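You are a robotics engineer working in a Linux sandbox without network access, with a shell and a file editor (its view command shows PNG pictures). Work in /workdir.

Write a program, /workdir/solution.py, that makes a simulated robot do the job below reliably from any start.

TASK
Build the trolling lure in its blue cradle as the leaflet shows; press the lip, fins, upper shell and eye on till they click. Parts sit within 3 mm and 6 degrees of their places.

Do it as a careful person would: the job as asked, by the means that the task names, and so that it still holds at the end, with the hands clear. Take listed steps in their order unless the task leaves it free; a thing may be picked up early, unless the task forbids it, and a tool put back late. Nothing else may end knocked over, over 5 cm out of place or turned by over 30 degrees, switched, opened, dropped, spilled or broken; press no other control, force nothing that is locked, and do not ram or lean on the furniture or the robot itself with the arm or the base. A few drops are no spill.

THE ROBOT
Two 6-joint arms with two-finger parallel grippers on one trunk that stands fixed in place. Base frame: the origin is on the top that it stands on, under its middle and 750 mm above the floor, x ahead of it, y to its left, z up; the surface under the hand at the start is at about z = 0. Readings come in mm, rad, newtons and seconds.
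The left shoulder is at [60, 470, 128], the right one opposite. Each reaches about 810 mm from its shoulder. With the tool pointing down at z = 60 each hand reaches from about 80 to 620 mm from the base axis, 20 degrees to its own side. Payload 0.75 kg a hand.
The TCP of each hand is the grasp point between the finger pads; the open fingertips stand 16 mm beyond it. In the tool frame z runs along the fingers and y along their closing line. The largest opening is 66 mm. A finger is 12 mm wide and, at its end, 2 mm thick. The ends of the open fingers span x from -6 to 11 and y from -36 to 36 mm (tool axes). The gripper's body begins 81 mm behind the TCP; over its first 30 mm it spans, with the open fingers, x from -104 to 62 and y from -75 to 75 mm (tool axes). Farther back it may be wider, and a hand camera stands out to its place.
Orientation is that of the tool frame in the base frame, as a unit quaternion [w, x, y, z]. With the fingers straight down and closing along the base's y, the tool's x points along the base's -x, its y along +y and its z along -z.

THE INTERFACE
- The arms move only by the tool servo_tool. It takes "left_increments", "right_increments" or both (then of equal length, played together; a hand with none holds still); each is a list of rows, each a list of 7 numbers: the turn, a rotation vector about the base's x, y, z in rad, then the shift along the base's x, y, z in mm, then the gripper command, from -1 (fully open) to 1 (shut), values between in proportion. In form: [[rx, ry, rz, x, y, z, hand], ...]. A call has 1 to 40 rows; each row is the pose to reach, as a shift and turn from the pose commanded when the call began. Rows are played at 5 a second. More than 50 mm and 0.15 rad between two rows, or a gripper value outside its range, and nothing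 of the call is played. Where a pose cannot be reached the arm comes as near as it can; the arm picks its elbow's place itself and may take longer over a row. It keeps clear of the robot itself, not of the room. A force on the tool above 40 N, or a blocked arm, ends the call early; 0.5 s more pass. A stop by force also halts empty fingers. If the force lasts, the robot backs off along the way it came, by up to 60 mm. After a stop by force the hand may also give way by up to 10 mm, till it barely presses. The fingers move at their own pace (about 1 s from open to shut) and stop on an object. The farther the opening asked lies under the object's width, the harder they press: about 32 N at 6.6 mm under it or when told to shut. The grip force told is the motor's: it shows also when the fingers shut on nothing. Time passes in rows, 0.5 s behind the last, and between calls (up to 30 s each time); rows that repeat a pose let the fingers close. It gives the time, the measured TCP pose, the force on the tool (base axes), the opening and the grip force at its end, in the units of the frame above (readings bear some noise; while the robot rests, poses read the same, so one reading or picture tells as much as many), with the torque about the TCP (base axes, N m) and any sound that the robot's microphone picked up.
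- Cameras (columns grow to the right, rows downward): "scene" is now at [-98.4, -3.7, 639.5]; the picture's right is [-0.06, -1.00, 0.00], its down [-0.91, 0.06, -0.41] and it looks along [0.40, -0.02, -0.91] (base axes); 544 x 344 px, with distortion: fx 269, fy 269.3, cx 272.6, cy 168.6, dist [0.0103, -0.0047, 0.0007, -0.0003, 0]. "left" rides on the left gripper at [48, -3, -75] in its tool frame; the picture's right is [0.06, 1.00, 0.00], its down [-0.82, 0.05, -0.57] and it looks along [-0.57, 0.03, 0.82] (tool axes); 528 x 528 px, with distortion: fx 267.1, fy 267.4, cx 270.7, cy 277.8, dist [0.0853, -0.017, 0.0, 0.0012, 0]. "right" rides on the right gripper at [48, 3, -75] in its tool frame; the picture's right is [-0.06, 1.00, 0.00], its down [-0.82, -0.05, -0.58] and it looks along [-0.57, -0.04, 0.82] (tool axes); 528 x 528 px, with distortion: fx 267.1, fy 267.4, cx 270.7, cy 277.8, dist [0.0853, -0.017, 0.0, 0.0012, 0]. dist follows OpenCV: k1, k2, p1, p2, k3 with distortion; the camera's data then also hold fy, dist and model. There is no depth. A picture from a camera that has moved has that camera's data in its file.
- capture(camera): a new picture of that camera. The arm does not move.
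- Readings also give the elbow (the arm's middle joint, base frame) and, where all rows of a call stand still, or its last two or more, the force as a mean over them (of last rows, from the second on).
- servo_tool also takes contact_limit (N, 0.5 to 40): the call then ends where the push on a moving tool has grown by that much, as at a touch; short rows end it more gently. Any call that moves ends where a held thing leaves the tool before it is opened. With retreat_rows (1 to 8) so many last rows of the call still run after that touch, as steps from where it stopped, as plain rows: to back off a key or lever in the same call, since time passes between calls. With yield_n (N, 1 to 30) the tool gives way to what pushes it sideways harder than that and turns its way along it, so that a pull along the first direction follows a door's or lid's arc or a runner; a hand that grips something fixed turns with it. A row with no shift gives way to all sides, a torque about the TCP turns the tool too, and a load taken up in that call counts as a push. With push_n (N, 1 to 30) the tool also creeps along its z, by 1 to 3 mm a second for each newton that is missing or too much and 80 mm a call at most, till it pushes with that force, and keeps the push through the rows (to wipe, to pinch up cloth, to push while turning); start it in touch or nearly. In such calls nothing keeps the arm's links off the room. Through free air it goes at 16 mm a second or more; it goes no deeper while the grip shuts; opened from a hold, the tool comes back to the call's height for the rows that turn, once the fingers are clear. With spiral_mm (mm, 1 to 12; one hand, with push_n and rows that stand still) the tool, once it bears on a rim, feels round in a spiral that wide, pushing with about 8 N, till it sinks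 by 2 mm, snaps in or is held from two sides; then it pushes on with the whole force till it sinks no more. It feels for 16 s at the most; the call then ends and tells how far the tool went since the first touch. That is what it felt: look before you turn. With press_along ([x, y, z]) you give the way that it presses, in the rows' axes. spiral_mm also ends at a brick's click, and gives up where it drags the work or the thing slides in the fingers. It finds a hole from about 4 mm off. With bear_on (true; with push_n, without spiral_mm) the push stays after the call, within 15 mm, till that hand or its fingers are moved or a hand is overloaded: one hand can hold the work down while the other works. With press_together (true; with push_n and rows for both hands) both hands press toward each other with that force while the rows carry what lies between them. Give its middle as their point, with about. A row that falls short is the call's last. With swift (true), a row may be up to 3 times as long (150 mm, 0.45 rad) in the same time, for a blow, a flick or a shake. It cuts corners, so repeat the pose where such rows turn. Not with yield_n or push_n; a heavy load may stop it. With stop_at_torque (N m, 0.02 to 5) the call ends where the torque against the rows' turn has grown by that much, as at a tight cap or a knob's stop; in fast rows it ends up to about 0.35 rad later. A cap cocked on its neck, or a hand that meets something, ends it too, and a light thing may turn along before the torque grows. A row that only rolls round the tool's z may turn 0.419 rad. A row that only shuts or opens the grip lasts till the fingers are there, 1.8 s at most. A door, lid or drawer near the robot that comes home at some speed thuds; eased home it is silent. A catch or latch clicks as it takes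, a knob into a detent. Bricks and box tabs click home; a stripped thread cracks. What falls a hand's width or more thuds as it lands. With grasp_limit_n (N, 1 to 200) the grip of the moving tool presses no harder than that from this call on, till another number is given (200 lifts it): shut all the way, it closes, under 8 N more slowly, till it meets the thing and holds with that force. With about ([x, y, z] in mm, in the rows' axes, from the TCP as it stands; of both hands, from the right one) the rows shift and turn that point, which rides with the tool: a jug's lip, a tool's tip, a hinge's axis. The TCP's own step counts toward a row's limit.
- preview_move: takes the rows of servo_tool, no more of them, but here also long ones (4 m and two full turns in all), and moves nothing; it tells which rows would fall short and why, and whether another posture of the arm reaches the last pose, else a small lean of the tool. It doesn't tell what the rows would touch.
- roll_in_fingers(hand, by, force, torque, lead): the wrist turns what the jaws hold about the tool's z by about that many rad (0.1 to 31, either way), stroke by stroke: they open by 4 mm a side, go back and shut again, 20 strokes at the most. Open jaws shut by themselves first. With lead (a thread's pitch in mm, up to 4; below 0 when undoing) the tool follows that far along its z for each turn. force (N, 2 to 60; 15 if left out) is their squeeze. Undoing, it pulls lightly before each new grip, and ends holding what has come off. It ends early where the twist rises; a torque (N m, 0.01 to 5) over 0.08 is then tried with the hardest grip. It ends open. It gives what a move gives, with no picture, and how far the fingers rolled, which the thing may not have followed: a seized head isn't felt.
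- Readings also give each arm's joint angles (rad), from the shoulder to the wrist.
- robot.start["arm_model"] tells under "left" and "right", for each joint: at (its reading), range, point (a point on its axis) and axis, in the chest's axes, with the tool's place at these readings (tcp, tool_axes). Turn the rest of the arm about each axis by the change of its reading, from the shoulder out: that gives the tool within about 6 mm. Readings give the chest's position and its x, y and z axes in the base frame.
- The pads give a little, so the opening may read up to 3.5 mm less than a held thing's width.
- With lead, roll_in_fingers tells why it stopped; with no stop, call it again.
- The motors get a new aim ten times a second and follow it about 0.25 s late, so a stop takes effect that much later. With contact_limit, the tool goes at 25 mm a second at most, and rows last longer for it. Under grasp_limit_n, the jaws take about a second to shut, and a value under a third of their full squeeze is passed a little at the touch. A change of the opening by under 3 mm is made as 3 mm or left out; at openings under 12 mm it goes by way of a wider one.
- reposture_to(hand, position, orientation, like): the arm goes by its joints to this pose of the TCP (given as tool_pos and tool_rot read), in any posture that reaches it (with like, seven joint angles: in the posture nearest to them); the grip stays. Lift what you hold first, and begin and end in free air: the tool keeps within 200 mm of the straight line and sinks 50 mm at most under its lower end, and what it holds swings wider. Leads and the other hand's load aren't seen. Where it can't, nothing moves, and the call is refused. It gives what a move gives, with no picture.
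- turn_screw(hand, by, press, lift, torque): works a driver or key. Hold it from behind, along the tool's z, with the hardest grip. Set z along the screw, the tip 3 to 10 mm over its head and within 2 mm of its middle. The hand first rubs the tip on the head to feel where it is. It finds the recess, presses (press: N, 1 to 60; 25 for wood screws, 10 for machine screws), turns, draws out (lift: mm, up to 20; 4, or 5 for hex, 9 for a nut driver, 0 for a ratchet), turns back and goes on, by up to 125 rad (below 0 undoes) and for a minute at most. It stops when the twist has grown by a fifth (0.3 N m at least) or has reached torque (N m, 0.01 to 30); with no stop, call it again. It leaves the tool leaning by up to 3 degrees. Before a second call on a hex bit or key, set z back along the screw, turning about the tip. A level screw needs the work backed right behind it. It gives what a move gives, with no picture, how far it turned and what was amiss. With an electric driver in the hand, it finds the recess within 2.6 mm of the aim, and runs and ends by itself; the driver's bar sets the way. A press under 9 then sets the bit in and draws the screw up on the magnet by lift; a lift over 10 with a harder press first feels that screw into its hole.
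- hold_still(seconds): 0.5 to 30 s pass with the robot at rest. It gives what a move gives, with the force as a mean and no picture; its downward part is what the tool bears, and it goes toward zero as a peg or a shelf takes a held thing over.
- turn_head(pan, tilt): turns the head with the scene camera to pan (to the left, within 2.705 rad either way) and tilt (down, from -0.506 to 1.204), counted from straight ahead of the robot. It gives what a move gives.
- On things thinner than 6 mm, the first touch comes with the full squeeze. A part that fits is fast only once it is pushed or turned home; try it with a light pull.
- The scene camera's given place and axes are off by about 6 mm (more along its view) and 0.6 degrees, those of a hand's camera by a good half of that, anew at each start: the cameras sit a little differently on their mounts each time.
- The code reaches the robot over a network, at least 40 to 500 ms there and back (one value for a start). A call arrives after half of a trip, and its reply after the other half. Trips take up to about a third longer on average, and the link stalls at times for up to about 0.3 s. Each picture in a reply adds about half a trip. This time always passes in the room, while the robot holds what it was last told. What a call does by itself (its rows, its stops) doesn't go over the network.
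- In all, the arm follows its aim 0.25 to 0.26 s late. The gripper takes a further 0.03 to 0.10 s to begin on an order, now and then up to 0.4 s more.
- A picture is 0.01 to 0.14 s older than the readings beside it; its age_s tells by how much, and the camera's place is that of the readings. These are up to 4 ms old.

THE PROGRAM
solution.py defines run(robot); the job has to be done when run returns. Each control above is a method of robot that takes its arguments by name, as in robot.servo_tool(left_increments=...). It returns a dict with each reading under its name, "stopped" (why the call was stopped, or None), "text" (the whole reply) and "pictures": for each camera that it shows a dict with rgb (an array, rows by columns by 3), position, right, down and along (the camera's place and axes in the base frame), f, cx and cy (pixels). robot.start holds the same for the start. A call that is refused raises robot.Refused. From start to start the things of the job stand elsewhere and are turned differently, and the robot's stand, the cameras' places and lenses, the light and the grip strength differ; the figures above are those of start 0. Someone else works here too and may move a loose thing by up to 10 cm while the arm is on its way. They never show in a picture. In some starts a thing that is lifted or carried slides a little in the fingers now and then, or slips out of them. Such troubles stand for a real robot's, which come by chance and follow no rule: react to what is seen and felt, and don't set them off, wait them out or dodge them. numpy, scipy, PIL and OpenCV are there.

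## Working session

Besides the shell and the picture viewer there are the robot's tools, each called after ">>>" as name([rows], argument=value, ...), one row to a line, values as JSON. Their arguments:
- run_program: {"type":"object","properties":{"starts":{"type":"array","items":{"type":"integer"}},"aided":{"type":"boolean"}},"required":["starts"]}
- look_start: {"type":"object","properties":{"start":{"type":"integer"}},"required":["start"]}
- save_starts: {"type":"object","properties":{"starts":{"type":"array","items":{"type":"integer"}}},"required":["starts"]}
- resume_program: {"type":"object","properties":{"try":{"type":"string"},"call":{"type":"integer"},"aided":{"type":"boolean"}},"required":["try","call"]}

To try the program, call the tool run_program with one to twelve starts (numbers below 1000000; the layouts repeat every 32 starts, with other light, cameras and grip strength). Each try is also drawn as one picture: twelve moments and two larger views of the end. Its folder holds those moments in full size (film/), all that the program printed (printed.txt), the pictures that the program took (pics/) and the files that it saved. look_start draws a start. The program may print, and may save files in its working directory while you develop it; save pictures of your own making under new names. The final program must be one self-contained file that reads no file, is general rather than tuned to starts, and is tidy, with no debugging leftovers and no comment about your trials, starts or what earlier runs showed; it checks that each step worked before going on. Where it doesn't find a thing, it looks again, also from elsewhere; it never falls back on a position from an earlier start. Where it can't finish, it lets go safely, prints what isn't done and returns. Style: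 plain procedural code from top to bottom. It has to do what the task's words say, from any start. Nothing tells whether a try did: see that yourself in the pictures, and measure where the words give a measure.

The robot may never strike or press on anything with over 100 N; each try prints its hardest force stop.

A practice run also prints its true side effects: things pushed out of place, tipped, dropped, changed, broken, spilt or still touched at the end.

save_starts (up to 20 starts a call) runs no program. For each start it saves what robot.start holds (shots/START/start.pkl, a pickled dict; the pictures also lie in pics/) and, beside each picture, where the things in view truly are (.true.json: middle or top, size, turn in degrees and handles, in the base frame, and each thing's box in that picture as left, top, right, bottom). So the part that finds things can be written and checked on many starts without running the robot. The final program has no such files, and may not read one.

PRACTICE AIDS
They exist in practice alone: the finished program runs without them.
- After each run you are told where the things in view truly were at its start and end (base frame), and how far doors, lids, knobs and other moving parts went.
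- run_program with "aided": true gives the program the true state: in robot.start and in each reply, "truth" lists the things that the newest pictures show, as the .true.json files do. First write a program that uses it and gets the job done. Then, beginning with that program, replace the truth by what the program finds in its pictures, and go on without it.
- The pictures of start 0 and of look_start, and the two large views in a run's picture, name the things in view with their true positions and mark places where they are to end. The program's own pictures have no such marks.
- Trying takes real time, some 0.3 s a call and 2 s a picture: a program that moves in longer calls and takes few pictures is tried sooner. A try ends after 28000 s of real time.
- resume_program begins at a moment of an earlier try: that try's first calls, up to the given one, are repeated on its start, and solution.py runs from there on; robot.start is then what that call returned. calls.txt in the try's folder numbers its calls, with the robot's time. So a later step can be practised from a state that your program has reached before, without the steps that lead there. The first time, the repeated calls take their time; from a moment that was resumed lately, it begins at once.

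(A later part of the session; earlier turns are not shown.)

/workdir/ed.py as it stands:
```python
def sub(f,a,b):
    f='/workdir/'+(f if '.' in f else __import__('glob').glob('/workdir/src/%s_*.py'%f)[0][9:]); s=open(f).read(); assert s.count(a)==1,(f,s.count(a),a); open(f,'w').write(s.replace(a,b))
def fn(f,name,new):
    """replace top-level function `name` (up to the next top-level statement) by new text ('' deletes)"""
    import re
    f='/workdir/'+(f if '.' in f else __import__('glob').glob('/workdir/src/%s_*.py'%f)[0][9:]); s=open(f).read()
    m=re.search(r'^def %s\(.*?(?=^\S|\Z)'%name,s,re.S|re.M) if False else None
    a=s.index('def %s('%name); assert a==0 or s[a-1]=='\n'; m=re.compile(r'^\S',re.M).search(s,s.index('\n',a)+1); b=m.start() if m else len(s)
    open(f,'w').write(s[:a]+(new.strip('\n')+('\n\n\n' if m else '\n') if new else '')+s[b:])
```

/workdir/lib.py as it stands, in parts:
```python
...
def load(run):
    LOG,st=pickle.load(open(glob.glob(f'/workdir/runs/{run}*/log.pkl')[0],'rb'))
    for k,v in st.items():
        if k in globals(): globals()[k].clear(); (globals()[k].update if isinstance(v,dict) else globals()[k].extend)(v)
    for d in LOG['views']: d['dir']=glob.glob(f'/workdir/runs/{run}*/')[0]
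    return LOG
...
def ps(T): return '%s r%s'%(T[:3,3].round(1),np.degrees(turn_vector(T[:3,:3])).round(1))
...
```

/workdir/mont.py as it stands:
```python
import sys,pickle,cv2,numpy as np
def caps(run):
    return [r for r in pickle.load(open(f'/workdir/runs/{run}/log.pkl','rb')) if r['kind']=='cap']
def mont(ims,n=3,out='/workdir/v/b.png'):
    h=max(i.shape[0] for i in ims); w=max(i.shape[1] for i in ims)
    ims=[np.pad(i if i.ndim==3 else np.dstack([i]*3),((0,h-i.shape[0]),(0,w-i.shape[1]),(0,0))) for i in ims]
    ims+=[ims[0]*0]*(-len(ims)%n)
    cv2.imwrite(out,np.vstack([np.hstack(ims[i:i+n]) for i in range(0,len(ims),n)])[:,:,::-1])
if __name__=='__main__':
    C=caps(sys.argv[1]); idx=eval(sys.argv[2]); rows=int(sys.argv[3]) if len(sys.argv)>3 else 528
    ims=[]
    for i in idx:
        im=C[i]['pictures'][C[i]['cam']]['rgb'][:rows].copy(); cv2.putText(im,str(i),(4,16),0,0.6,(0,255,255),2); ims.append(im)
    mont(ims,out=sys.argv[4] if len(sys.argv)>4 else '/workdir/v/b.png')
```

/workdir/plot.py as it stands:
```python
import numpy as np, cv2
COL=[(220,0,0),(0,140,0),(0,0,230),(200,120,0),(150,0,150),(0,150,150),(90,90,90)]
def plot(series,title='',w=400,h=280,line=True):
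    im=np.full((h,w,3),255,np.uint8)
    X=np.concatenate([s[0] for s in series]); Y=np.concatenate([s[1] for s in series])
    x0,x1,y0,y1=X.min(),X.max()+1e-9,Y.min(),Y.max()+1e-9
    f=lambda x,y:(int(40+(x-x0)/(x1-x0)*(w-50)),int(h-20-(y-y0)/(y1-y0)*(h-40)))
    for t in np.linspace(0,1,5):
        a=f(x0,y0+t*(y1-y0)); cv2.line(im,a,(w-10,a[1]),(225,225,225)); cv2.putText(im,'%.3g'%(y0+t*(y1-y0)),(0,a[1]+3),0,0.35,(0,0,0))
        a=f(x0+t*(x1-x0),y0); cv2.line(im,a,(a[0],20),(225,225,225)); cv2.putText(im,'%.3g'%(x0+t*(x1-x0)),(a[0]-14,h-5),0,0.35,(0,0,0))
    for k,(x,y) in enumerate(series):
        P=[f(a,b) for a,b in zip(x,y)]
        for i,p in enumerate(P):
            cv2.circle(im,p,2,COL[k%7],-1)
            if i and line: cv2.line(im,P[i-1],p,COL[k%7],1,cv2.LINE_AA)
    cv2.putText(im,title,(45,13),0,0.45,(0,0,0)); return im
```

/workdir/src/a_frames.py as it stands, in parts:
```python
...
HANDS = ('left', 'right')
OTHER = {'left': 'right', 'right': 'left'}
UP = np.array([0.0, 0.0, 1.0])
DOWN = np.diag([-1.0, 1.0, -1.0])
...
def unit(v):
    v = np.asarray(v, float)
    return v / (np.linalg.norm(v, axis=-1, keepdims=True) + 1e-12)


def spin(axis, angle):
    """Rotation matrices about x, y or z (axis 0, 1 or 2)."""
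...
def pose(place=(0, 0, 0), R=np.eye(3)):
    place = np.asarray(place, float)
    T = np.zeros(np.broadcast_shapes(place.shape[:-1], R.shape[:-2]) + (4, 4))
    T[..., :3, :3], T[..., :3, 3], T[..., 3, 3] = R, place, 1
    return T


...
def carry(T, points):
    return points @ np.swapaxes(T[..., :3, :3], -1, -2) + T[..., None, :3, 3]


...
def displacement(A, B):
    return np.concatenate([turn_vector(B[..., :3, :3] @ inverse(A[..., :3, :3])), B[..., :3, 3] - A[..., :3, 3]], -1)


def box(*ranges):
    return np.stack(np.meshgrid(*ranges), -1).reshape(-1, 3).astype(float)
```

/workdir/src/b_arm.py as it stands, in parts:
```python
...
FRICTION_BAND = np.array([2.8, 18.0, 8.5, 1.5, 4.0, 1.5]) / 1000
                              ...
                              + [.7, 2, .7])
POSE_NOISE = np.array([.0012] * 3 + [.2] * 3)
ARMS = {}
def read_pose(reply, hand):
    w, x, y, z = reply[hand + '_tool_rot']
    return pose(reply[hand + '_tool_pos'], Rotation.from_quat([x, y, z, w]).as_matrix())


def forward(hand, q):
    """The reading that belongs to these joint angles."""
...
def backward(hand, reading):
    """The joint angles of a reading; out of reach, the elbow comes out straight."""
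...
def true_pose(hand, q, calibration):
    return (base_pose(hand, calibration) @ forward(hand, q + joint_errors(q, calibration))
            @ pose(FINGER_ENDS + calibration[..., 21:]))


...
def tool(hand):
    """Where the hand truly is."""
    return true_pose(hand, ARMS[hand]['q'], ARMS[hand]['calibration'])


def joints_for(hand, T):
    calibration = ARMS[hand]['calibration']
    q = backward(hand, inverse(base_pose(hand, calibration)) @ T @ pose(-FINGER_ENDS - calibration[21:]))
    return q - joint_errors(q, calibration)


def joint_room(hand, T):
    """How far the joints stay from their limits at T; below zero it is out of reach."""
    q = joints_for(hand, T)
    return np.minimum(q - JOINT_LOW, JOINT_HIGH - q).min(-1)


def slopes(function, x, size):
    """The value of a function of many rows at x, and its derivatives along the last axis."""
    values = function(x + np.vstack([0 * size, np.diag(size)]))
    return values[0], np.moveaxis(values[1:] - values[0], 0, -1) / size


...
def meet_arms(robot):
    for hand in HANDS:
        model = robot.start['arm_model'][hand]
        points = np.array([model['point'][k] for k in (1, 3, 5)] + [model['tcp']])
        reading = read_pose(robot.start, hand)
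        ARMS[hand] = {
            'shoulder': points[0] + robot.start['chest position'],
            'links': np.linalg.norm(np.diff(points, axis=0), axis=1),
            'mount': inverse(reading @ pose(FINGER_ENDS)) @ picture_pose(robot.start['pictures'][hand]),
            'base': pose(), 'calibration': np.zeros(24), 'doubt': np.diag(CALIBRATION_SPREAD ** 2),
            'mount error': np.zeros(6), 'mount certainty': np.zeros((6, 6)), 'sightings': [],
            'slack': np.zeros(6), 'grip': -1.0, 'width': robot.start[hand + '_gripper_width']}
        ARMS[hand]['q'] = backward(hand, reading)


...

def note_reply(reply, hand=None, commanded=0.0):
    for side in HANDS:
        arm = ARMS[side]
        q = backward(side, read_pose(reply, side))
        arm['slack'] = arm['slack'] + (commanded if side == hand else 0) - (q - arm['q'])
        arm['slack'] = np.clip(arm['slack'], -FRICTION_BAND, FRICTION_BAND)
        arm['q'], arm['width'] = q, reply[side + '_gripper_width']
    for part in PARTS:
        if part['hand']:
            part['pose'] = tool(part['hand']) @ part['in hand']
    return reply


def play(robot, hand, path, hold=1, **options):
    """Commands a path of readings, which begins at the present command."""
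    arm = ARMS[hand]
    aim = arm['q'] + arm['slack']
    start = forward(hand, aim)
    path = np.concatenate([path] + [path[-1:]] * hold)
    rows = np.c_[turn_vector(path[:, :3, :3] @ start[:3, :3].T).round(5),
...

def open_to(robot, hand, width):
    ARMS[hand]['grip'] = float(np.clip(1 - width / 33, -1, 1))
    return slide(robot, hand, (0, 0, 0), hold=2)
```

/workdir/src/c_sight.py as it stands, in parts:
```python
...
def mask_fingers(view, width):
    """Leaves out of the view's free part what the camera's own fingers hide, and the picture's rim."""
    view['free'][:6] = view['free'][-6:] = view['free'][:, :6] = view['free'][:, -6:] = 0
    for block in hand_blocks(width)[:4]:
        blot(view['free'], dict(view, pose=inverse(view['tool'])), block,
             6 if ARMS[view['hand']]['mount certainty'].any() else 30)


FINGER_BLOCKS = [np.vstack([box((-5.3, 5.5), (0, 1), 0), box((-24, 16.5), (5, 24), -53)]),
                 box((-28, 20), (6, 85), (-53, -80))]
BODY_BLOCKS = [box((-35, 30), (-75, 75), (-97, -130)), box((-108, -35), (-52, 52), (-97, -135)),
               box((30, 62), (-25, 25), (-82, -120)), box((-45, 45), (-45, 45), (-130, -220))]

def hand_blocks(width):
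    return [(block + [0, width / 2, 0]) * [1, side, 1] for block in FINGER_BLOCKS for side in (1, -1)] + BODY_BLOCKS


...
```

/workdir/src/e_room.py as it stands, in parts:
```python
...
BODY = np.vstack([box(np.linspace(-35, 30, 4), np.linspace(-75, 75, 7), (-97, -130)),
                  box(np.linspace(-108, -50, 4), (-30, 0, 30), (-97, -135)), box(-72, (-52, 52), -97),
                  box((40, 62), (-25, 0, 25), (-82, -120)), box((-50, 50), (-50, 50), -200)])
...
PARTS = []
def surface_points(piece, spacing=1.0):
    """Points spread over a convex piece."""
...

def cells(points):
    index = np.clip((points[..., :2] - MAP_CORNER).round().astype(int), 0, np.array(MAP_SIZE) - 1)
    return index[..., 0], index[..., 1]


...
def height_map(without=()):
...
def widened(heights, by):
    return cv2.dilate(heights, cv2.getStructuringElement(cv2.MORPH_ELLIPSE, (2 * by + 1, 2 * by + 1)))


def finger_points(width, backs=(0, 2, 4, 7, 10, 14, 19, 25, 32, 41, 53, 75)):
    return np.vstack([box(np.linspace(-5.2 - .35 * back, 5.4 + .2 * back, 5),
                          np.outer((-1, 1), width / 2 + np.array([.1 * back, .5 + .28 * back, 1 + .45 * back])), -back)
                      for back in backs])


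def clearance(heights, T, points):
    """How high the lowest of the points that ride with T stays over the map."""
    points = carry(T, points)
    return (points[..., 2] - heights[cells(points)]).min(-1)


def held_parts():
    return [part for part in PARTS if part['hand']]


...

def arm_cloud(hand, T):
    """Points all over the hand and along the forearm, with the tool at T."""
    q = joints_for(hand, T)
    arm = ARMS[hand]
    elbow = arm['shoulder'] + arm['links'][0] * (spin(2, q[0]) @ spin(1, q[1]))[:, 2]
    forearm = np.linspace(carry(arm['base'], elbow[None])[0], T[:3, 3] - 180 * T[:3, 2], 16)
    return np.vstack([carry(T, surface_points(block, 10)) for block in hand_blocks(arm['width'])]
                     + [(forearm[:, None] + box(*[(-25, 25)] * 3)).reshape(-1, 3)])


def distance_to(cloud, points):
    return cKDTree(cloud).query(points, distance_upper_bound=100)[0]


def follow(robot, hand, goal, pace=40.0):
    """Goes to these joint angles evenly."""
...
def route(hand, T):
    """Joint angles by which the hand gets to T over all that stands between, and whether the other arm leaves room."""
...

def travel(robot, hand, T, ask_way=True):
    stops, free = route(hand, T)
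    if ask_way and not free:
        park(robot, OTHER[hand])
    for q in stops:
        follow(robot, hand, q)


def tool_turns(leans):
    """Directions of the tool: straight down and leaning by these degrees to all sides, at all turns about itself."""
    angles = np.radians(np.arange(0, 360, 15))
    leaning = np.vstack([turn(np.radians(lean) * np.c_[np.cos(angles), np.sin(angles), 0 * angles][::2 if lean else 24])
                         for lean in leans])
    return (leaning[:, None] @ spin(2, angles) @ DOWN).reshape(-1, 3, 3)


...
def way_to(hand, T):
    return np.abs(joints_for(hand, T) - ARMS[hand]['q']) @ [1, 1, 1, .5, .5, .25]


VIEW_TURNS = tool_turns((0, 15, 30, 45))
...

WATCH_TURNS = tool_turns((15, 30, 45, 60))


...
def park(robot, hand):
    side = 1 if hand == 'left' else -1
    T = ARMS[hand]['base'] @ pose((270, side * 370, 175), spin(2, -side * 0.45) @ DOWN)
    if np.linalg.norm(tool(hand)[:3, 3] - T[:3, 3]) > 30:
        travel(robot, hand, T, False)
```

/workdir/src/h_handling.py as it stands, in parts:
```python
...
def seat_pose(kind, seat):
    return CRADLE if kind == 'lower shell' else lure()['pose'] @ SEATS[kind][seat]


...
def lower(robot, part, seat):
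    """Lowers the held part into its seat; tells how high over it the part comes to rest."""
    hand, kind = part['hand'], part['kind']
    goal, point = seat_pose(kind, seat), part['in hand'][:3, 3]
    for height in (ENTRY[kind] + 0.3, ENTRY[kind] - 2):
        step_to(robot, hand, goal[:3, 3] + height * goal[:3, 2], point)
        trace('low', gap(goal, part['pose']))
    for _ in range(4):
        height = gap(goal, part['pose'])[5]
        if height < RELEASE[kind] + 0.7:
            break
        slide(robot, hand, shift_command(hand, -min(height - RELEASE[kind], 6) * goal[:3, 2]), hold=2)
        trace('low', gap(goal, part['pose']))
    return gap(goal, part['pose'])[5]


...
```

View /workdir/start0/pics/000_scene.png

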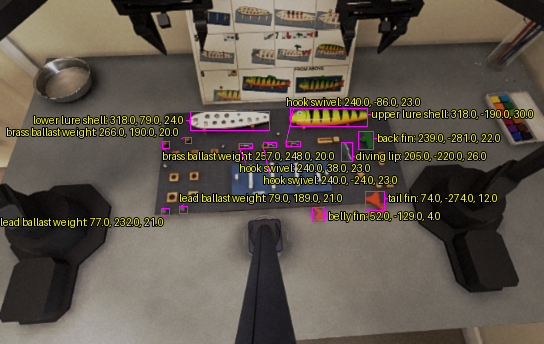

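```bash
cd /workdir; cat exp.py; ls runs | tail -20; cat t20.py t19.py; cat runs/019_start34/trace.txt | tail -40; ls runs/019_start34; cat t27.py t28.py
```

```text
def experiment(robot):
    meet_arms(robot); h='right'; R=[]
    for x,y,yaw,p in ((330,-400,0,0),(500,-420,0,-25)):
        T=down(x,y,25,yaw,p); ARMS[h]['grip']=1.0; move(robot,h,T); move(robot,h,down(x,y,8,yaw,p))
        cmd=None; S=[]
        def go(by):
            r=robot.servo_tool(right_increments=[[0,0,0,*(np.array(by)*k/3).tolist(),1] for k in (1,2,3,3,3,3)]); return r
        off=np.zeros(3)
        for to in [(0,0,-8),(0,0,-16),(0,0,-24),(0,0,-32),(8,0,-32),(-8,0,-32),(0,8,-32),(0,-8,-32),(0,14,-32),(0,-14,-32),(14,0,-32),(-14,0,-32),(0,0,-32),(0,0,-24),(0,0,-16),(0,0,-8),(0,0,10)]:
            r=go(np.array(to)-off); off=np.array(to,float); S.append((off,read_pose(r,h),r[h+'_ft_force'],r[h+'_wrist_torque'],r['stopped']))
        R.append(S); note_reply(r); ARMS[h]['slack']*=0; move(robot,h,down(x,y,60,yaw,p))
    LOG['R']=R
016_start32
016_start33
016_start34
016_start39
016_start40
016_start45
017_start35
017_start36
017_start37
017_start38
017_start41
017_start42
017_start43
017_start44
017_start46
017_start47
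018_start34
019_start34
020_start34
020_start66
from lib import *
L=load(sys.argv[1]); h=sys.argv[2]; t0=0
for n,name,k,r in L['calls']:
    if 't' in r:
        if n in eval(sys.argv[3]):
            T=true_pose(h,backward(h,read_pose(r,h)),ARMS[h]['calibration']); inc=k.get(h+'_increments')
            print(n,'%.1fs'%(r['t']-t0),T[:3,3].round(1),np.degrees(turn_vector(T[:3,:3]@DOWN)).round(1),'w',r[h+'_gripper_width'],'F',np.round(r[h+'_ft_force']),inc and (inc[1],np.round(inc[2][3:6],1)),{a:b for a,b in k.items() if 'incr' not in a} or '')
        t0=r['t']
from lib import *
L=load(sys.argv[1]); ims=[]; size=int(sys.argv[3]) if len(sys.argv)>3 else 260
for n in eval(sys.argv[2]):
    for d in L['views']:
        if d['n'] in (n-1,n):
            v=view_of(d); PARTS[:]=d['parts']
            p=([p for p in PARTS if p['hand']] or [min([p for p in PARTS if p['kind']==d['tag'][0]],key=lambda p:np.linalg.norm(p['pose'][:3,3]-d['tools'][d['hand']][:3,3]))])[0]
            v=views_on(p,[v])[0]
            ims.append(label(crop(v,p['kind'],p['pose'],r=max(45,RADII[p['kind']]*2.2),size=size),'%d %s'%(d['n'],d['hand'][0])))
mont(ims,1560//size)
430 lure [-72.5 2.4 43.7] r[ 0.3 0.1 -0.3] 0.00
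431 push 10 [0.4 2.4 4.8] r[-0.2 -1.2 0.8] 2.5s w1.8 g34 F[ 1. -4. 12.] |
432 lure [-72.5 2.4 43.7] r[ 0.3 0.1 -0.3] 0.00
433 push 15 [1.2 3.5 4.8] r[ 0.2 -1.4 0.8] 2.4s w1.8 g33 F[ 0. -6. 16.] |
434 lure [-72.5 2.4 43.7] r[ 0.3 0.1 -0.3] 0.00
435 push 22 [2. 4.7 4.1] r[ 0.9 -1.7 0.6] 2.4s w1.8 g33 F[ 0. -8. 22.] |
436 lure [-72.5 2.4 43.7] r[ 0.3 0.1 -0.3] 0.00
437 rest [2.2 5.1 4. ] r[ 1. -1.7 0.5] w1.8 g33 F[-0. -7. 22.] |
438 opened [ 2. 0.6 -4.5] r[-0.2 -0.3 -0.3]
439 backed [ -7. -2.2 -23.9] r[-1.8 0.5 0.3]
441 lure [-72.9 3. 44.2] r[-0.2 -1.1 -0.4] 0.50
441 seat [0. 0. 0.] r[-0. 0. -0.1] 0.00
441 ===== belly fin 0
447 confirm belly fin@[ -47.7 -157.6 15.1] s0.77 belly fin@[ -47.4 -157.3 15.5] s0.77
460 at right [-0.2 0.4 -0.2] r[ 0.1 -0.2 0.3] lean 3 0.09
462 lifted 7.50
468 lure [-71.9 1.7 45.7] r[-1. -0.6 -0.5] 0.23
468 held [0.1 0. 1.6] r[-0.4 -1.7 -1.1] 0.78
468 miss [ 2.6 1.7 -6.7] r[ 1. -2.2 -0.7]
479 lure [-71.9 -0.2 46.3] r[-1.6 -1.8 -0.5] 0.75
479 held [-0.4 0.1 0.5] r[-0.4 0.5 -0.2] 0.81
479 miss [ 1.5 -4.6 2.3] r[-4.3 0.2 -0.6]
489 lure [-71.6 -0.4 46.3] r[-1.9 -0.3 0.2] 0.71
489 held [0.3 0. 0.1] r[-0.3 0.2 -0.3] 0.82
489 miss [ 0.9 -0.1 0.2] r[1.9 1.5 0.2]
492 lure [-71.5 -0.3 46.3] r[-1.9 -0.3 0.2] 0.70
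492 held [-0.3 -0.1 -0. ] r[-0.2 0.3 0.1] 0.86
492 miss [ 0.3 0. -0.5] r[2.2 1.8 0.3]
497 lure [-71.6 -0.2 46.3] r[-1.9 -0.2 0.3] 0.74
497 held [-0.1 0.1 0.1] r[-0.5 -0.6 -0.3] 0.87
497 miss [0.3 0.2 0.1] r[ 0.5 -0.4 -0.3]
498 low [ 0.7 -0.3 6.1] r[-0.3 0.3 0.3]
499 low [-0.8 -0.3 4.2] r[-0.1 0.3 0.3]
500 low [-0.9 0.3 1.1] r[0.4 0.2 0.1]
501 push 5 [-1.1 0.2 1.1] r[0.3 0.2 0.1] 2.2s w7.5 g33 F[2. 4. 6.] |
502 lure [-71.9 -0.2 46.4] r[-1.9 -0.7 -0. ] 0.77
503 push 10 [-1.3 0.6 0.9] r[0.6 0.3 0.1] 2.4s w7.5 g33 F[ 0. 3. 10.] |
504 lure [-71.8 0.1 46.4] r[-1.9 -1.1 -0.1] 0.78
505 push 15 [-1.5 1.7 0.8] r[1. 0.3 0. ] 2.5s w7.5 g33 F[ 2. -1. 16.] |
506 lure [-71.8 1.1 46.4] r[-1.7 -1.7 -0.2] 0.77
calls.txt
film
film.png
log.pkl
mark_be0.pkl
mark_li.pkl
mark_li0.pkl
pics
printed.txt
solution.py
trace.txt
views
exec(open('lib.py').read())
L=load('018'); ims=[]
for n in (83,303):
    d=[d for d in L['views'] if d['n']==n][0]; v=view_of(d); im=(255*(v['rgb']/255.)**.5).astype(np.uint8)
    for c in cv2.findContours(v['free'],cv2.RETR_LIST,cv2.CHAIN_APPROX_SIMPLE)[0]: cv2.polylines(im,[c],True,(0,255,255),1)
    ims.append(im)
L=load('019')
for n in (467,):
    d=[d for d in L['views'] if d['n']==n][0]; v=view_of(d); im=(255*(v['rgb']/255.)**.5).astype(np.uint8)
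    for c in cv2.findContours(v['free'],cv2.RETR_LIST,cv2.CHAIN_APPROX_SIMPLE)[0]: cv2.polylines(im,[c],True,(0,255,255),1)
    ims.append(im)
mont(ims,3)
exec(open('lib.py').read())
h='right'
def jac(q):
    T=forward(h,q); return slopes(lambda q: displacement(T,forward(h,q)),q,np.full(6,1e-5))[1]
import plot
for run in ('020_start34',):
  L=load(run); cmd=None
  for n,name,k,r in L['calls']:
    inc=np.array(k[h+'_increments'][2][:6]); T=read_pose(r,h)
    if r['stopped'] or np.abs(inc[:3]).max()>0: cmd=T; print('--')
    else: cmd=displaced(cmd,inc)
    q=backward(h,T); print(n,((backward(h,cmd)-q)*1000).round()[:5],(-jac(q).T@np.r_[r[h+'_wrist_torque'],np.array(r[h+'_ft_force'])/1000]).round(1)[:5])
```

```bash
cd /workdir
cat > t29.py <<'E'
exec(open('lib.py').read())
L=load('018')
def jac(h,q):
    T=forward(h,q); return slopes(lambda q: displacement(T,forward(h,q)),q,np.full(6,1e-5))[1]
for h in HANDS:
    F=np.array([r[h+'_ft_force'] for n,name,k,r in L['calls'] if h+'_increments' in k])
    tau=np.array([-jac(h,backward(h,read_pose(r,h))).T@np.r_[r[h+'_wrist_torque'],np.array(r[h+'_ft_force'])/1000] for n,name,k,r in L['calls'] if h+'_increments' in k])
    print(h,len(F)); print(np.percentile(F,[0,5,50,95,100],axis=0)); print(np.percentile(tau,[0,5,25,50,75,95,100],axis=0))
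L=load('019'); 
for n,name,k,r in L['calls'][-4:]: print(n,name,[ (a,b) for a,b in r.items() if not a.startswith(('left','right','chest','head','text'))])
E
python3 t29.py; python3 t20.py 018 left "range(128,142)"; python3 t28.py | head -24; tail -3 runs/019_start34/printed.txt
```

```text
left 209
[[-5.2  -6.3  -4.  ]
 [-1.96 -5.36 -3.26]
 [ 0.   -0.3  -0.1 ]
 [ 1.9   5.76  2.36]
 [ 3.    6.9  13.7 ]]
[[-0.75 -1.81 -2.55 -0.3  -1.47 -0.12]
 [-0.42 -1.28 -1.98 -0.17 -1.07 -0.04]
 [-0.17 -0.61 -1.43 -0.08 -0.69 -0.02]
 [ 0.   -0.06  0.27  0.    0.04 -0.  ]
 [ 0.14  0.45  1.06  0.08  0.44  0.01]
 [ 0.41  0.96  1.65  0.17  1.03  0.04]
 [ 0.68  6.11  3.51  0.32  1.3   0.08]]
right 12
[[-3.6  -4.6  -3.3 ]
 [-3.05 -4.21 -2.86]
 [ 0.6  -0.05  1.1 ]
 [ 2.13  1.34  2.22]
 [ 3.4   2.    2.5 ]]
[[-0.64 -1.05 -1.1  -0.41 -0.97 -0.06]
 [-0.57 -0.73 -1.01 -0.34 -0.93 -0.04]
 [-0.09 -0.06 -0.68 -0.14 -0.42 -0.02]
 [-0.02  0.24 -0.04  0.02 -0.27  0.01]
 [ 0.08  0.41  0.37  0.21  0.36  0.04]
 [ 0.24  0.66  1.03  0.33  0.53  0.06]
 [ 0.33  0.72  1.38  0.38  0.68  0.07]]
503 servo_tool [('stopped', None), ('t', 779.7)]
504 capture [('stopped', None), ('taken', '')]
505 servo_tool [('stopped', None), ('t', 782.2)]
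506 capture [('stopped', None), ('taken', '')]
128 2.3s [-81.4  40.7  77.2] [  -0.8   -0.3 -105.1] w 11.4 F [-1. -1.  1.] None 
131 2.2s [-81.3  41.5  62.4] [  -1.    -0.3 -105.1] w 11.4 F [-0. -1.  1.] (6, array([ -1.3,   1.3, -15.1])) 
132 1.5s [-82.1  42.7  63.7] [  -0.7    0.2 -104.7] w 11.4 F [-1.  3. -0.] (4, array([-0.2, -3.6,  6.2])) 
133 1.2s [-81.8  40.4  64.6] [  -0.7   -0.  -104.7] w 11.4 F [-2.  6. -2.] (3, array([-0. , -1.3,  0.6])) 
134 1.2s [-82.2  40.4  66.5] [  -0.7    0.2 -104.6] w 11.4 F [-1.  5. -1.] (3, array([-0.4, -0.1,  3.5])) 
135 1.4s [-81.   40.9  66.3] [  -0.7    0.2 -104.7] w 11.4 F [-0. -4.  0.] (4, array([ 2.1,  3.7, -0.7])) 
136 1.2s [-82.1  40.8  65.8] [  -0.7    0.4 -104.6] w 11.4 F [ 2. -1. -0.] (3, array([-2.4, -0.1, -0.4])) 
139 2.0s [-82.2  41.1  59.7] [  -1.    -1.9 -104.5] w 11.4 F [ 0. -6.  1.] (4, array([-0. ,  0.1,  2.7])) 
140 1.2s [-82.2  41.3  59.9] [  -1.    -1.9 -104.5] w 11.4 F [ 1. -4. -2.] (3, array([2. , 0.9, 1.4])) 
141 1.4s [-81.7  41.3  61.2] [  -0.9   -1.9 -104.5] w 11.4 F [-0.  0. -3.] (4, array([ 0.8, -4. ,  1.3])) 
--
1 [0. 0. 0. 0. 0.] [ 0.1  0.4  0.4 -0.  -0.1]
--
2 [0. 0. 0. 0. 0.] [ 0.3  0.3  0.   0.1 -0.2]
3 [  0.  10.   4.   0. -14.] [-0.2  5.4  1.8 -0.2 -1.7]
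--
4 [0. 0. 0. 0. 0.] [-0.1 -0.1 -0.4 -0.1 -0.2]
5 [  1.  22.   7.   1. -27.] [-0.1  6.5  1.8 -0.  -2.2]
--
6 [0. 0. 0. 0. 0.] [-0.3  1.3  0.2 -0.2 -0.4]
7 [ 1.  6. -5. -2.  1.] [-0.   0.1 -0.6  0.  -0.3]
8 [  6. -12.  16.   1.  -2.] [0.4 1.8 3.2 0.2 1.1]
9 [ 2.  8. -6.  1.  2.] [-0.  -0.4 -1.2 -0.  -0.4]
10 [-2. -2.  5.  1. -1.] [-0.4  0.4  0.8 -0.2  0.2]
11 [-0.  7. -3.  1. -3.] [-0.3 -0.2 -1.2 -0.1 -0.6]
12 [-10.  -6.   8. -15.  -4.] [-1.6  2.1  3.1 -0.9  0.8]
13 [-1. 10. -8. -1.  3.] [ 0.   0.3 -0.4 -0.  -0.3]
14 [ 8. -8. 10.  1.  8.] [0.4 2.1 4.3 0.2 1.6]
15 [-1.  7. -7.  2.  5.] [-0.2 -0.3 -1.5 -0.  -0.7]
16 [ -2. -13. -11.   2.   6.] [ 0.1 -0.7 -0.9  0.1 -0. ]
17 [ -1. -18.  -6.   1.   2.] [ 0.2 -0.8 -0.6  0.1  0.2]
18 [ -1. -19.  -8.   1.   7.] [-0.2 -0.7 -0.5 -0.1  0.2]
19 [ -1. -23.  -5.   0.   6.] [-0.  -0.8 -0.4 -0.   0.3]
--
    if isinstance(x, dict): return '%s@%s s%.2f' % (x['kind'], middle(x['kind'], x['pose']).round(1), x['score'])
                                                    ~^^^^^^^^
KeyError: 'kind'
```

```bash
cd /workdir; cp -r src old/src_1540; cat > e1.py <<'E'
from ed import *
# ---- arm: contact-aware slack, pressing
sub('a' if False else 'b',"POSE_NOISE = ","STIFFNESS = np.array([145.0, 240.0, 230.0, 48.0, 85.0, 30.0]) * 1000      # N mm per rad\nPOSE_NOISE = ")
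fn('b','note_reply','''
def note_reply(reply, hand=None, commanded=0.0):
    for side in HANDS:
        arm = ARMS[side]
        q = backward(side, read_pose(reply, side))
        arm['slack'] = arm['slack'] + (commanded if side == hand else 0) - (q - arm['q'])
        arm['q'], arm['width'], arm['load'] = q, reply[side + '_gripper_width'], reply[side + '_ft_force'][2]
        if not touches(side):
            arm['slack'] = np.clip(arm['slack'], -FRICTION_BAND, FRICTION_BAND)
    for part in PARTS:
        if part['hand']:
            part['pose'] = tool(part['hand']) @ part['in hand']
    return reply


def touches(hand):
    """Whether the hand bears down harder than the joints' friction can feign."""
    return ARMS[hand]['load'] > 5.5
''')
sub('b',"'slack': np.zeros(6), 'grip'","'slack': np.zeros(6), 'load': 0.0, 'grip'")
fn('b','shift_command','''
def tool_slopes(hand):
    """How the tool turns and shifts with each joint."""
    arm, T = ARMS[hand], tool(hand)
    return slopes(lambda q: displacement(T, true_pose(hand, q, arm['calibration'])), arm['q'], np.full(6, 1e-4))[1]


def shift_command(hand, wanted):
    """The shift of the command that takes up the joints' play and then moves the tool as wanted."""
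    J = tool_slopes(hand)
    to_joints, by = np.linalg.inv(J)[:, 3:], np.array(wanted, float)
    for _ in range(60):
        ahead = ARMS[hand]['slack'] + to_joints @ by
        by += 0.4 * (wanted - J[3:] @ (ahead - np.clip(ahead, -FRICTION_BAND, FRICTION_BAND)))
    return by
''')
sub('b',"def open_to(",'''def bear(robot, hand, force):
    """Commands the joints just so far past where they stand that the tool presses with this force."""
    arm = ARMS[hand]
    torque = np.asarray(force, float) @ tool_slopes(hand)[3:]
    ahead = torque / STIFFNESS + FRICTION_BAND * np.clip(torque / 600, -1, 1)
    return play(robot, hand, forward(hand, arm['q'] + np.linspace(arm['slack'], ahead, 5)[1:]), 3)


def open_to(''')
# ---- sight: real finger blocks
sub('c',"for block in hand_blocks(width)[:4]:","for block in hand_blocks(width, [FINGER_BLOCKS[0], box((-28, 20), (6, 85), (-53, -80))])[:4]:")
sub('c',"box((-28, 20), (6, 85), (-53, -80))]\nBODY","box((-28, 20), (6, 40), (-53, -97))]\nBODY")
sub('c',"def hand_blocks(width):","def hand_blocks(width, finger=FINGER_BLOCKS):")
sub('c',"for block in FINGER_BLOCKS for side","for block in finger for side")
# ---- room
fn('e','arm_cloud','''
def hand_cloud(width):
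    return np.vstack([(FINGER_CLOUD + [0, width / 2, 0]) * [1, side, 1] for side in (1, -1)] + [BODY_CLOUD])


def arm_cloud(hand, T):
    """Points all over the hand and along the forearm, with the tool at T."""
    q = joints_for(hand, T)
    arm = ARMS[hand]
    elbow = arm['shoulder'] + arm['links'][0] * (spin(2, q[0]) @ spin(1, q[1]))[:, 2]
    forearm = np.linspace(carry(arm['base'], elbow[None])[0], T[:3, 3] - 180 * T[:3, 2], 16)
    return np.vstack([carry(T, hand_cloud(arm['width'])), (forearm[:, None] + box(*[(-25, 25)] * 3)).reshape(-1, 3)])
''')
sub('e',"\n\n\ndef cells(","\nFINGER_CLOUD, BODY_CLOUD = (np.vstack([surface_points(block, 10) for block in blocks])\n                            for blocks in (FINGER_BLOCKS, BODY_BLOCKS))\n\n\ndef cells(")
fn('e','travel','''
def travel(robot, hand, T, ask_way=True):
    """Takes the hand to T; tells whether nothing stopped it."""
    stops, free = route(hand, T)
    if ask_way and not free:
        park(robot, OTHER[hand])
    return not any(follow(robot, hand, q)['stopped'] for q in stops)
''')
sub('e',"WATCH_TURNS = tool_turns((15, 30, 45, 60))\n","WATCH_RAYS = unit([(-0.08, 0, 1), (-0.08, 0.4, 1), (-0.08, -0.4, 1), (-0.45, 0, 1), (-0.85, 0, 1)])\n")
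fn('e','watch','''
def watch(robot, hand, place, facing=(0, 0, 0)):
    """Brings a hand to where its camera sees, from the side, what the other one does at a place."""
    other, mount = tool(OTHER[hand]), ARMS[hand]['mount']
    ARMS[hand]['grip'] = -1.0
    cloud, heights = arm_cloud(OTHER[hand], other), widened(height_map(held_parts()), 12)
    T = np.vstack([[tool(hand)]] + [pose(place, VIEW_TURNS) @ pose(-distance * ray - mount[:3, 3])
                                    for distance in (150, 175, 205, 240, 280) for ray in WATCH_RAYS])
    sight = place - (T @ mount)[:, :3, 3]
    distance, toward = np.linalg.norm(sight, axis=1), unit(sight)
    crossing = toward @ unit(place - (other @ ARMS[OTHER[hand]]['mount'])[:3, 3])
    cost = (distance / 45 + 4 * crossing ** 2 + 5 * np.abs(toward[:, 2] + 0.62) - 3 * np.abs(toward @ facing)
            + 0.4 * way_to(hand, T) + 15 * np.maximum(0.25 - joint_room(hand, T), 0))
    cost[joint_room(hand, T) < 0.08] = np.inf
    cost[0] += -0.8 if ARMS[hand]['width'] > 60 and (WATCH_RAYS @ (toward[0] @ T[0, :3, :3])).max() > 0.985 else np.inf
    points = np.vstack([BODY, finger_points(66, (0, 25, 50))])
    order = cost.argsort()[:min(np.isfinite(cost).sum(), 4000)]
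    order = order[clearance(heights, T[order], points) > 14]
    order = order[(distance_to(cloud, carry(T[order], points)).min(1) > 42) | (order == 0)]
    line = place - toward[order, None] * np.arange(25, 150, 8)[:, None]
    cost = (cost[order] + 0.4 * np.maximum(14 - distance_to(cloud, line).min(1), 0)
            + 9 * (line[..., 2] < heights[cells(line)]).any(1))
    for best in order[cost.argsort()][:240:4]:
        if best == 0 or route(hand, T[best])[1]:
            trace('watch', hand, int(best), int(distance[best]), toward[best], crossing[best])
            return best == 0 or travel(robot, hand, T[best])
    trace('watch none')
    return False
''')
E
python3 e1.py; cat > t26.py <<'E'
exec(open('lib.py').read())
def trace(*a): print(a)
def travel(r,h,T): print('  ->',ps(T@pose(R=DOWN)),joints_for(h,T))
for run in ('018','019'):
  L=load(run); seen=set()
  for d in L['views']:
    held=[p for p in d['parts'] if p['hand']]
    if held and str(d['tag']) not in seen:
        seen.add(str(d['tag'])); PARTS[:]=d['parts']
        for h in HANDS: ARMS[h]['q']=d['qs'][h]; ARMS[h]['width']=d['widths'][h]
        p=held[0]; t=time.time(); print(d['tag'],p['hand'],ps(tool(p['hand'])@pose(R=DOWN)))
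        watch(None,OTHER[p['hand']],seat_pose(*d['tag'])[:3,3]+12*UP, p['pose'][:3,0]*(p['kind']=='lip')); print('  %.1fs'%(time.time()-t))
E
python3 t26.py
```

```text
('lower shell', 0) left [-71.9   7.9  66.8] r[  0.3  -0.3 -89.9]
('watch', 'right', 14857, 239, array([-0.46,  0.68, -0.57]), np.float64(0.2102280324561012))
  -> [  17.1 -127.2  101.7] r[22.5 39.   0. ] [0.72 0.5  1.58 0.72 1.42 0.48]
  0.6s
('lead', 0) left [-81.4  40.7  77.2] r[  -0.8   -0.3 -105.1]
('watch', 'right', 10393, 204, array([-0.21,  0.87, -0.45]), np.float64(0.13772043708700396))
  -> [-30.7 -78.1  69. ] r[39.  22.5  0. ] [0.91 0.35 1.93 1.04 0.84 0.18]
  0.6s
('lead', 1) left [-81.4  17.1  76.1] r[  -0.9   -0.6 -104.7]
('watch', 'right', 10393, 204, array([-0.21,  0.87, -0.45]), np.float64(0.1230106040786174))
  -> [ -30.6 -102.2   70. ] r[39.  22.5  0. ] [0.86 0.3  2.   1.04 0.87 0.14]
  0.6s
('brass', 0) left [ 42.5 360.4 183.7] r[  0.4  -0.9 -25.8]
('watch', 'right', 3217, 149, array([ 0.76,  0.2 , -0.61]), np.float64(-0.01899909573672916))
  -> [-117.1  -19.5   87.7] r[ 15. -26.   0.] [ 1.7   0.44  1.59 -0.6   0.98  2.  ]
  0.2s
('ball', 0) left [ 40.7 362.7 179.8] r[  1.7   0.8 -25.8]
('watch', 'right', 3033, 149, array([-0.56,  0.56, -0.61]), np.float64(-0.022700674947873242))
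  -> [-31.3  37.3  87.9] r[ 36.1   0.  116.8] [ 1.13  0.78  1.03  0.52  1.32 -1.08]
  0.2s
('swivel', 0) left [-70.7  93.1  67.7] r[ -0.8  -0.9 -89.9]
('watch', 'right', 10418, 204, array([-0.54,  0.67, -0.51]), np.float64(0.177183236612298))
  -> [19.4 -1.7 72.6] r[27.5 35.8 14.2] [0.91 0.82 1.14 0.77 1.39 0.43]
  0.6s
('lip', 0) right [-85.6  91.6  65.4] r[ 11.9  -5.3 129.6]
('watch', 'left', 11353, 204, array([-0.46, -0.68, -0.57]), np.float64(0.3711005651097313))
  -> [ -9.3 188.   82.4] r[-22.5  39.    0. ] [-0.63  0.37  1.85 -0.72  1.37 -0.25]
  0.7s
('belly fin', 0) right [-81.6 -72.7  62.3] r[ 15.    1.3 178.2]
('watch', 'left', 15819, 239, array([-0.06, -0.82, -0.57]), np.float64(0.47676821531019287))
  -> [-65.9  83.2 102.4] r[-32.2  32.2  28.4] [-0.98  0.2   1.99 -1.01  0.83 -0.77]
  0.5s
```

```bash
cd /workdir; grep -n -A8 "== brass" runs/018_start34/trace.txt | cut -c1-150; sed -n '/^def experiment/,$p' runs/018_start34/solution.py
```

```text
61:218 ===== brass 0
62-224 confirm brass@[-86.9 280.3 20. ] s0.58 brass@[-86.8 280.6 19. ] s0.69
63-231 at left [-0.3 -0.2 0.1] r[0.4 0.8 0.2] lean 3 0.03
64-233 lifted 9.40
65-243 lure [-71.6 1.9 44.1] r[-0.1 -0.4 -0.2] 0.77
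66-243 held [-0.6 0. -0.4] r[ 0.1 1.2 -0. ] 0.10
67-243 miss [-123. -366.6 -120.3] r[-0.3 1.5 -0. ]
68-251 lure [-72.2 2.1 44.3] r[ 0. -0.1 0. ] 0.74
69-251 held [-1.8 -0. -0.4] r[ 0.4 -5.2 0.1] 0.22
def experiment(robot):
    resume_survey(34)
    for kind,n in (('lower shell',1),('lead',2),('brass',1),('ball',1),('swivel',1)):
        for seat in range(n): plain(robot,kind,seat)
        mark(kind[:3])
```

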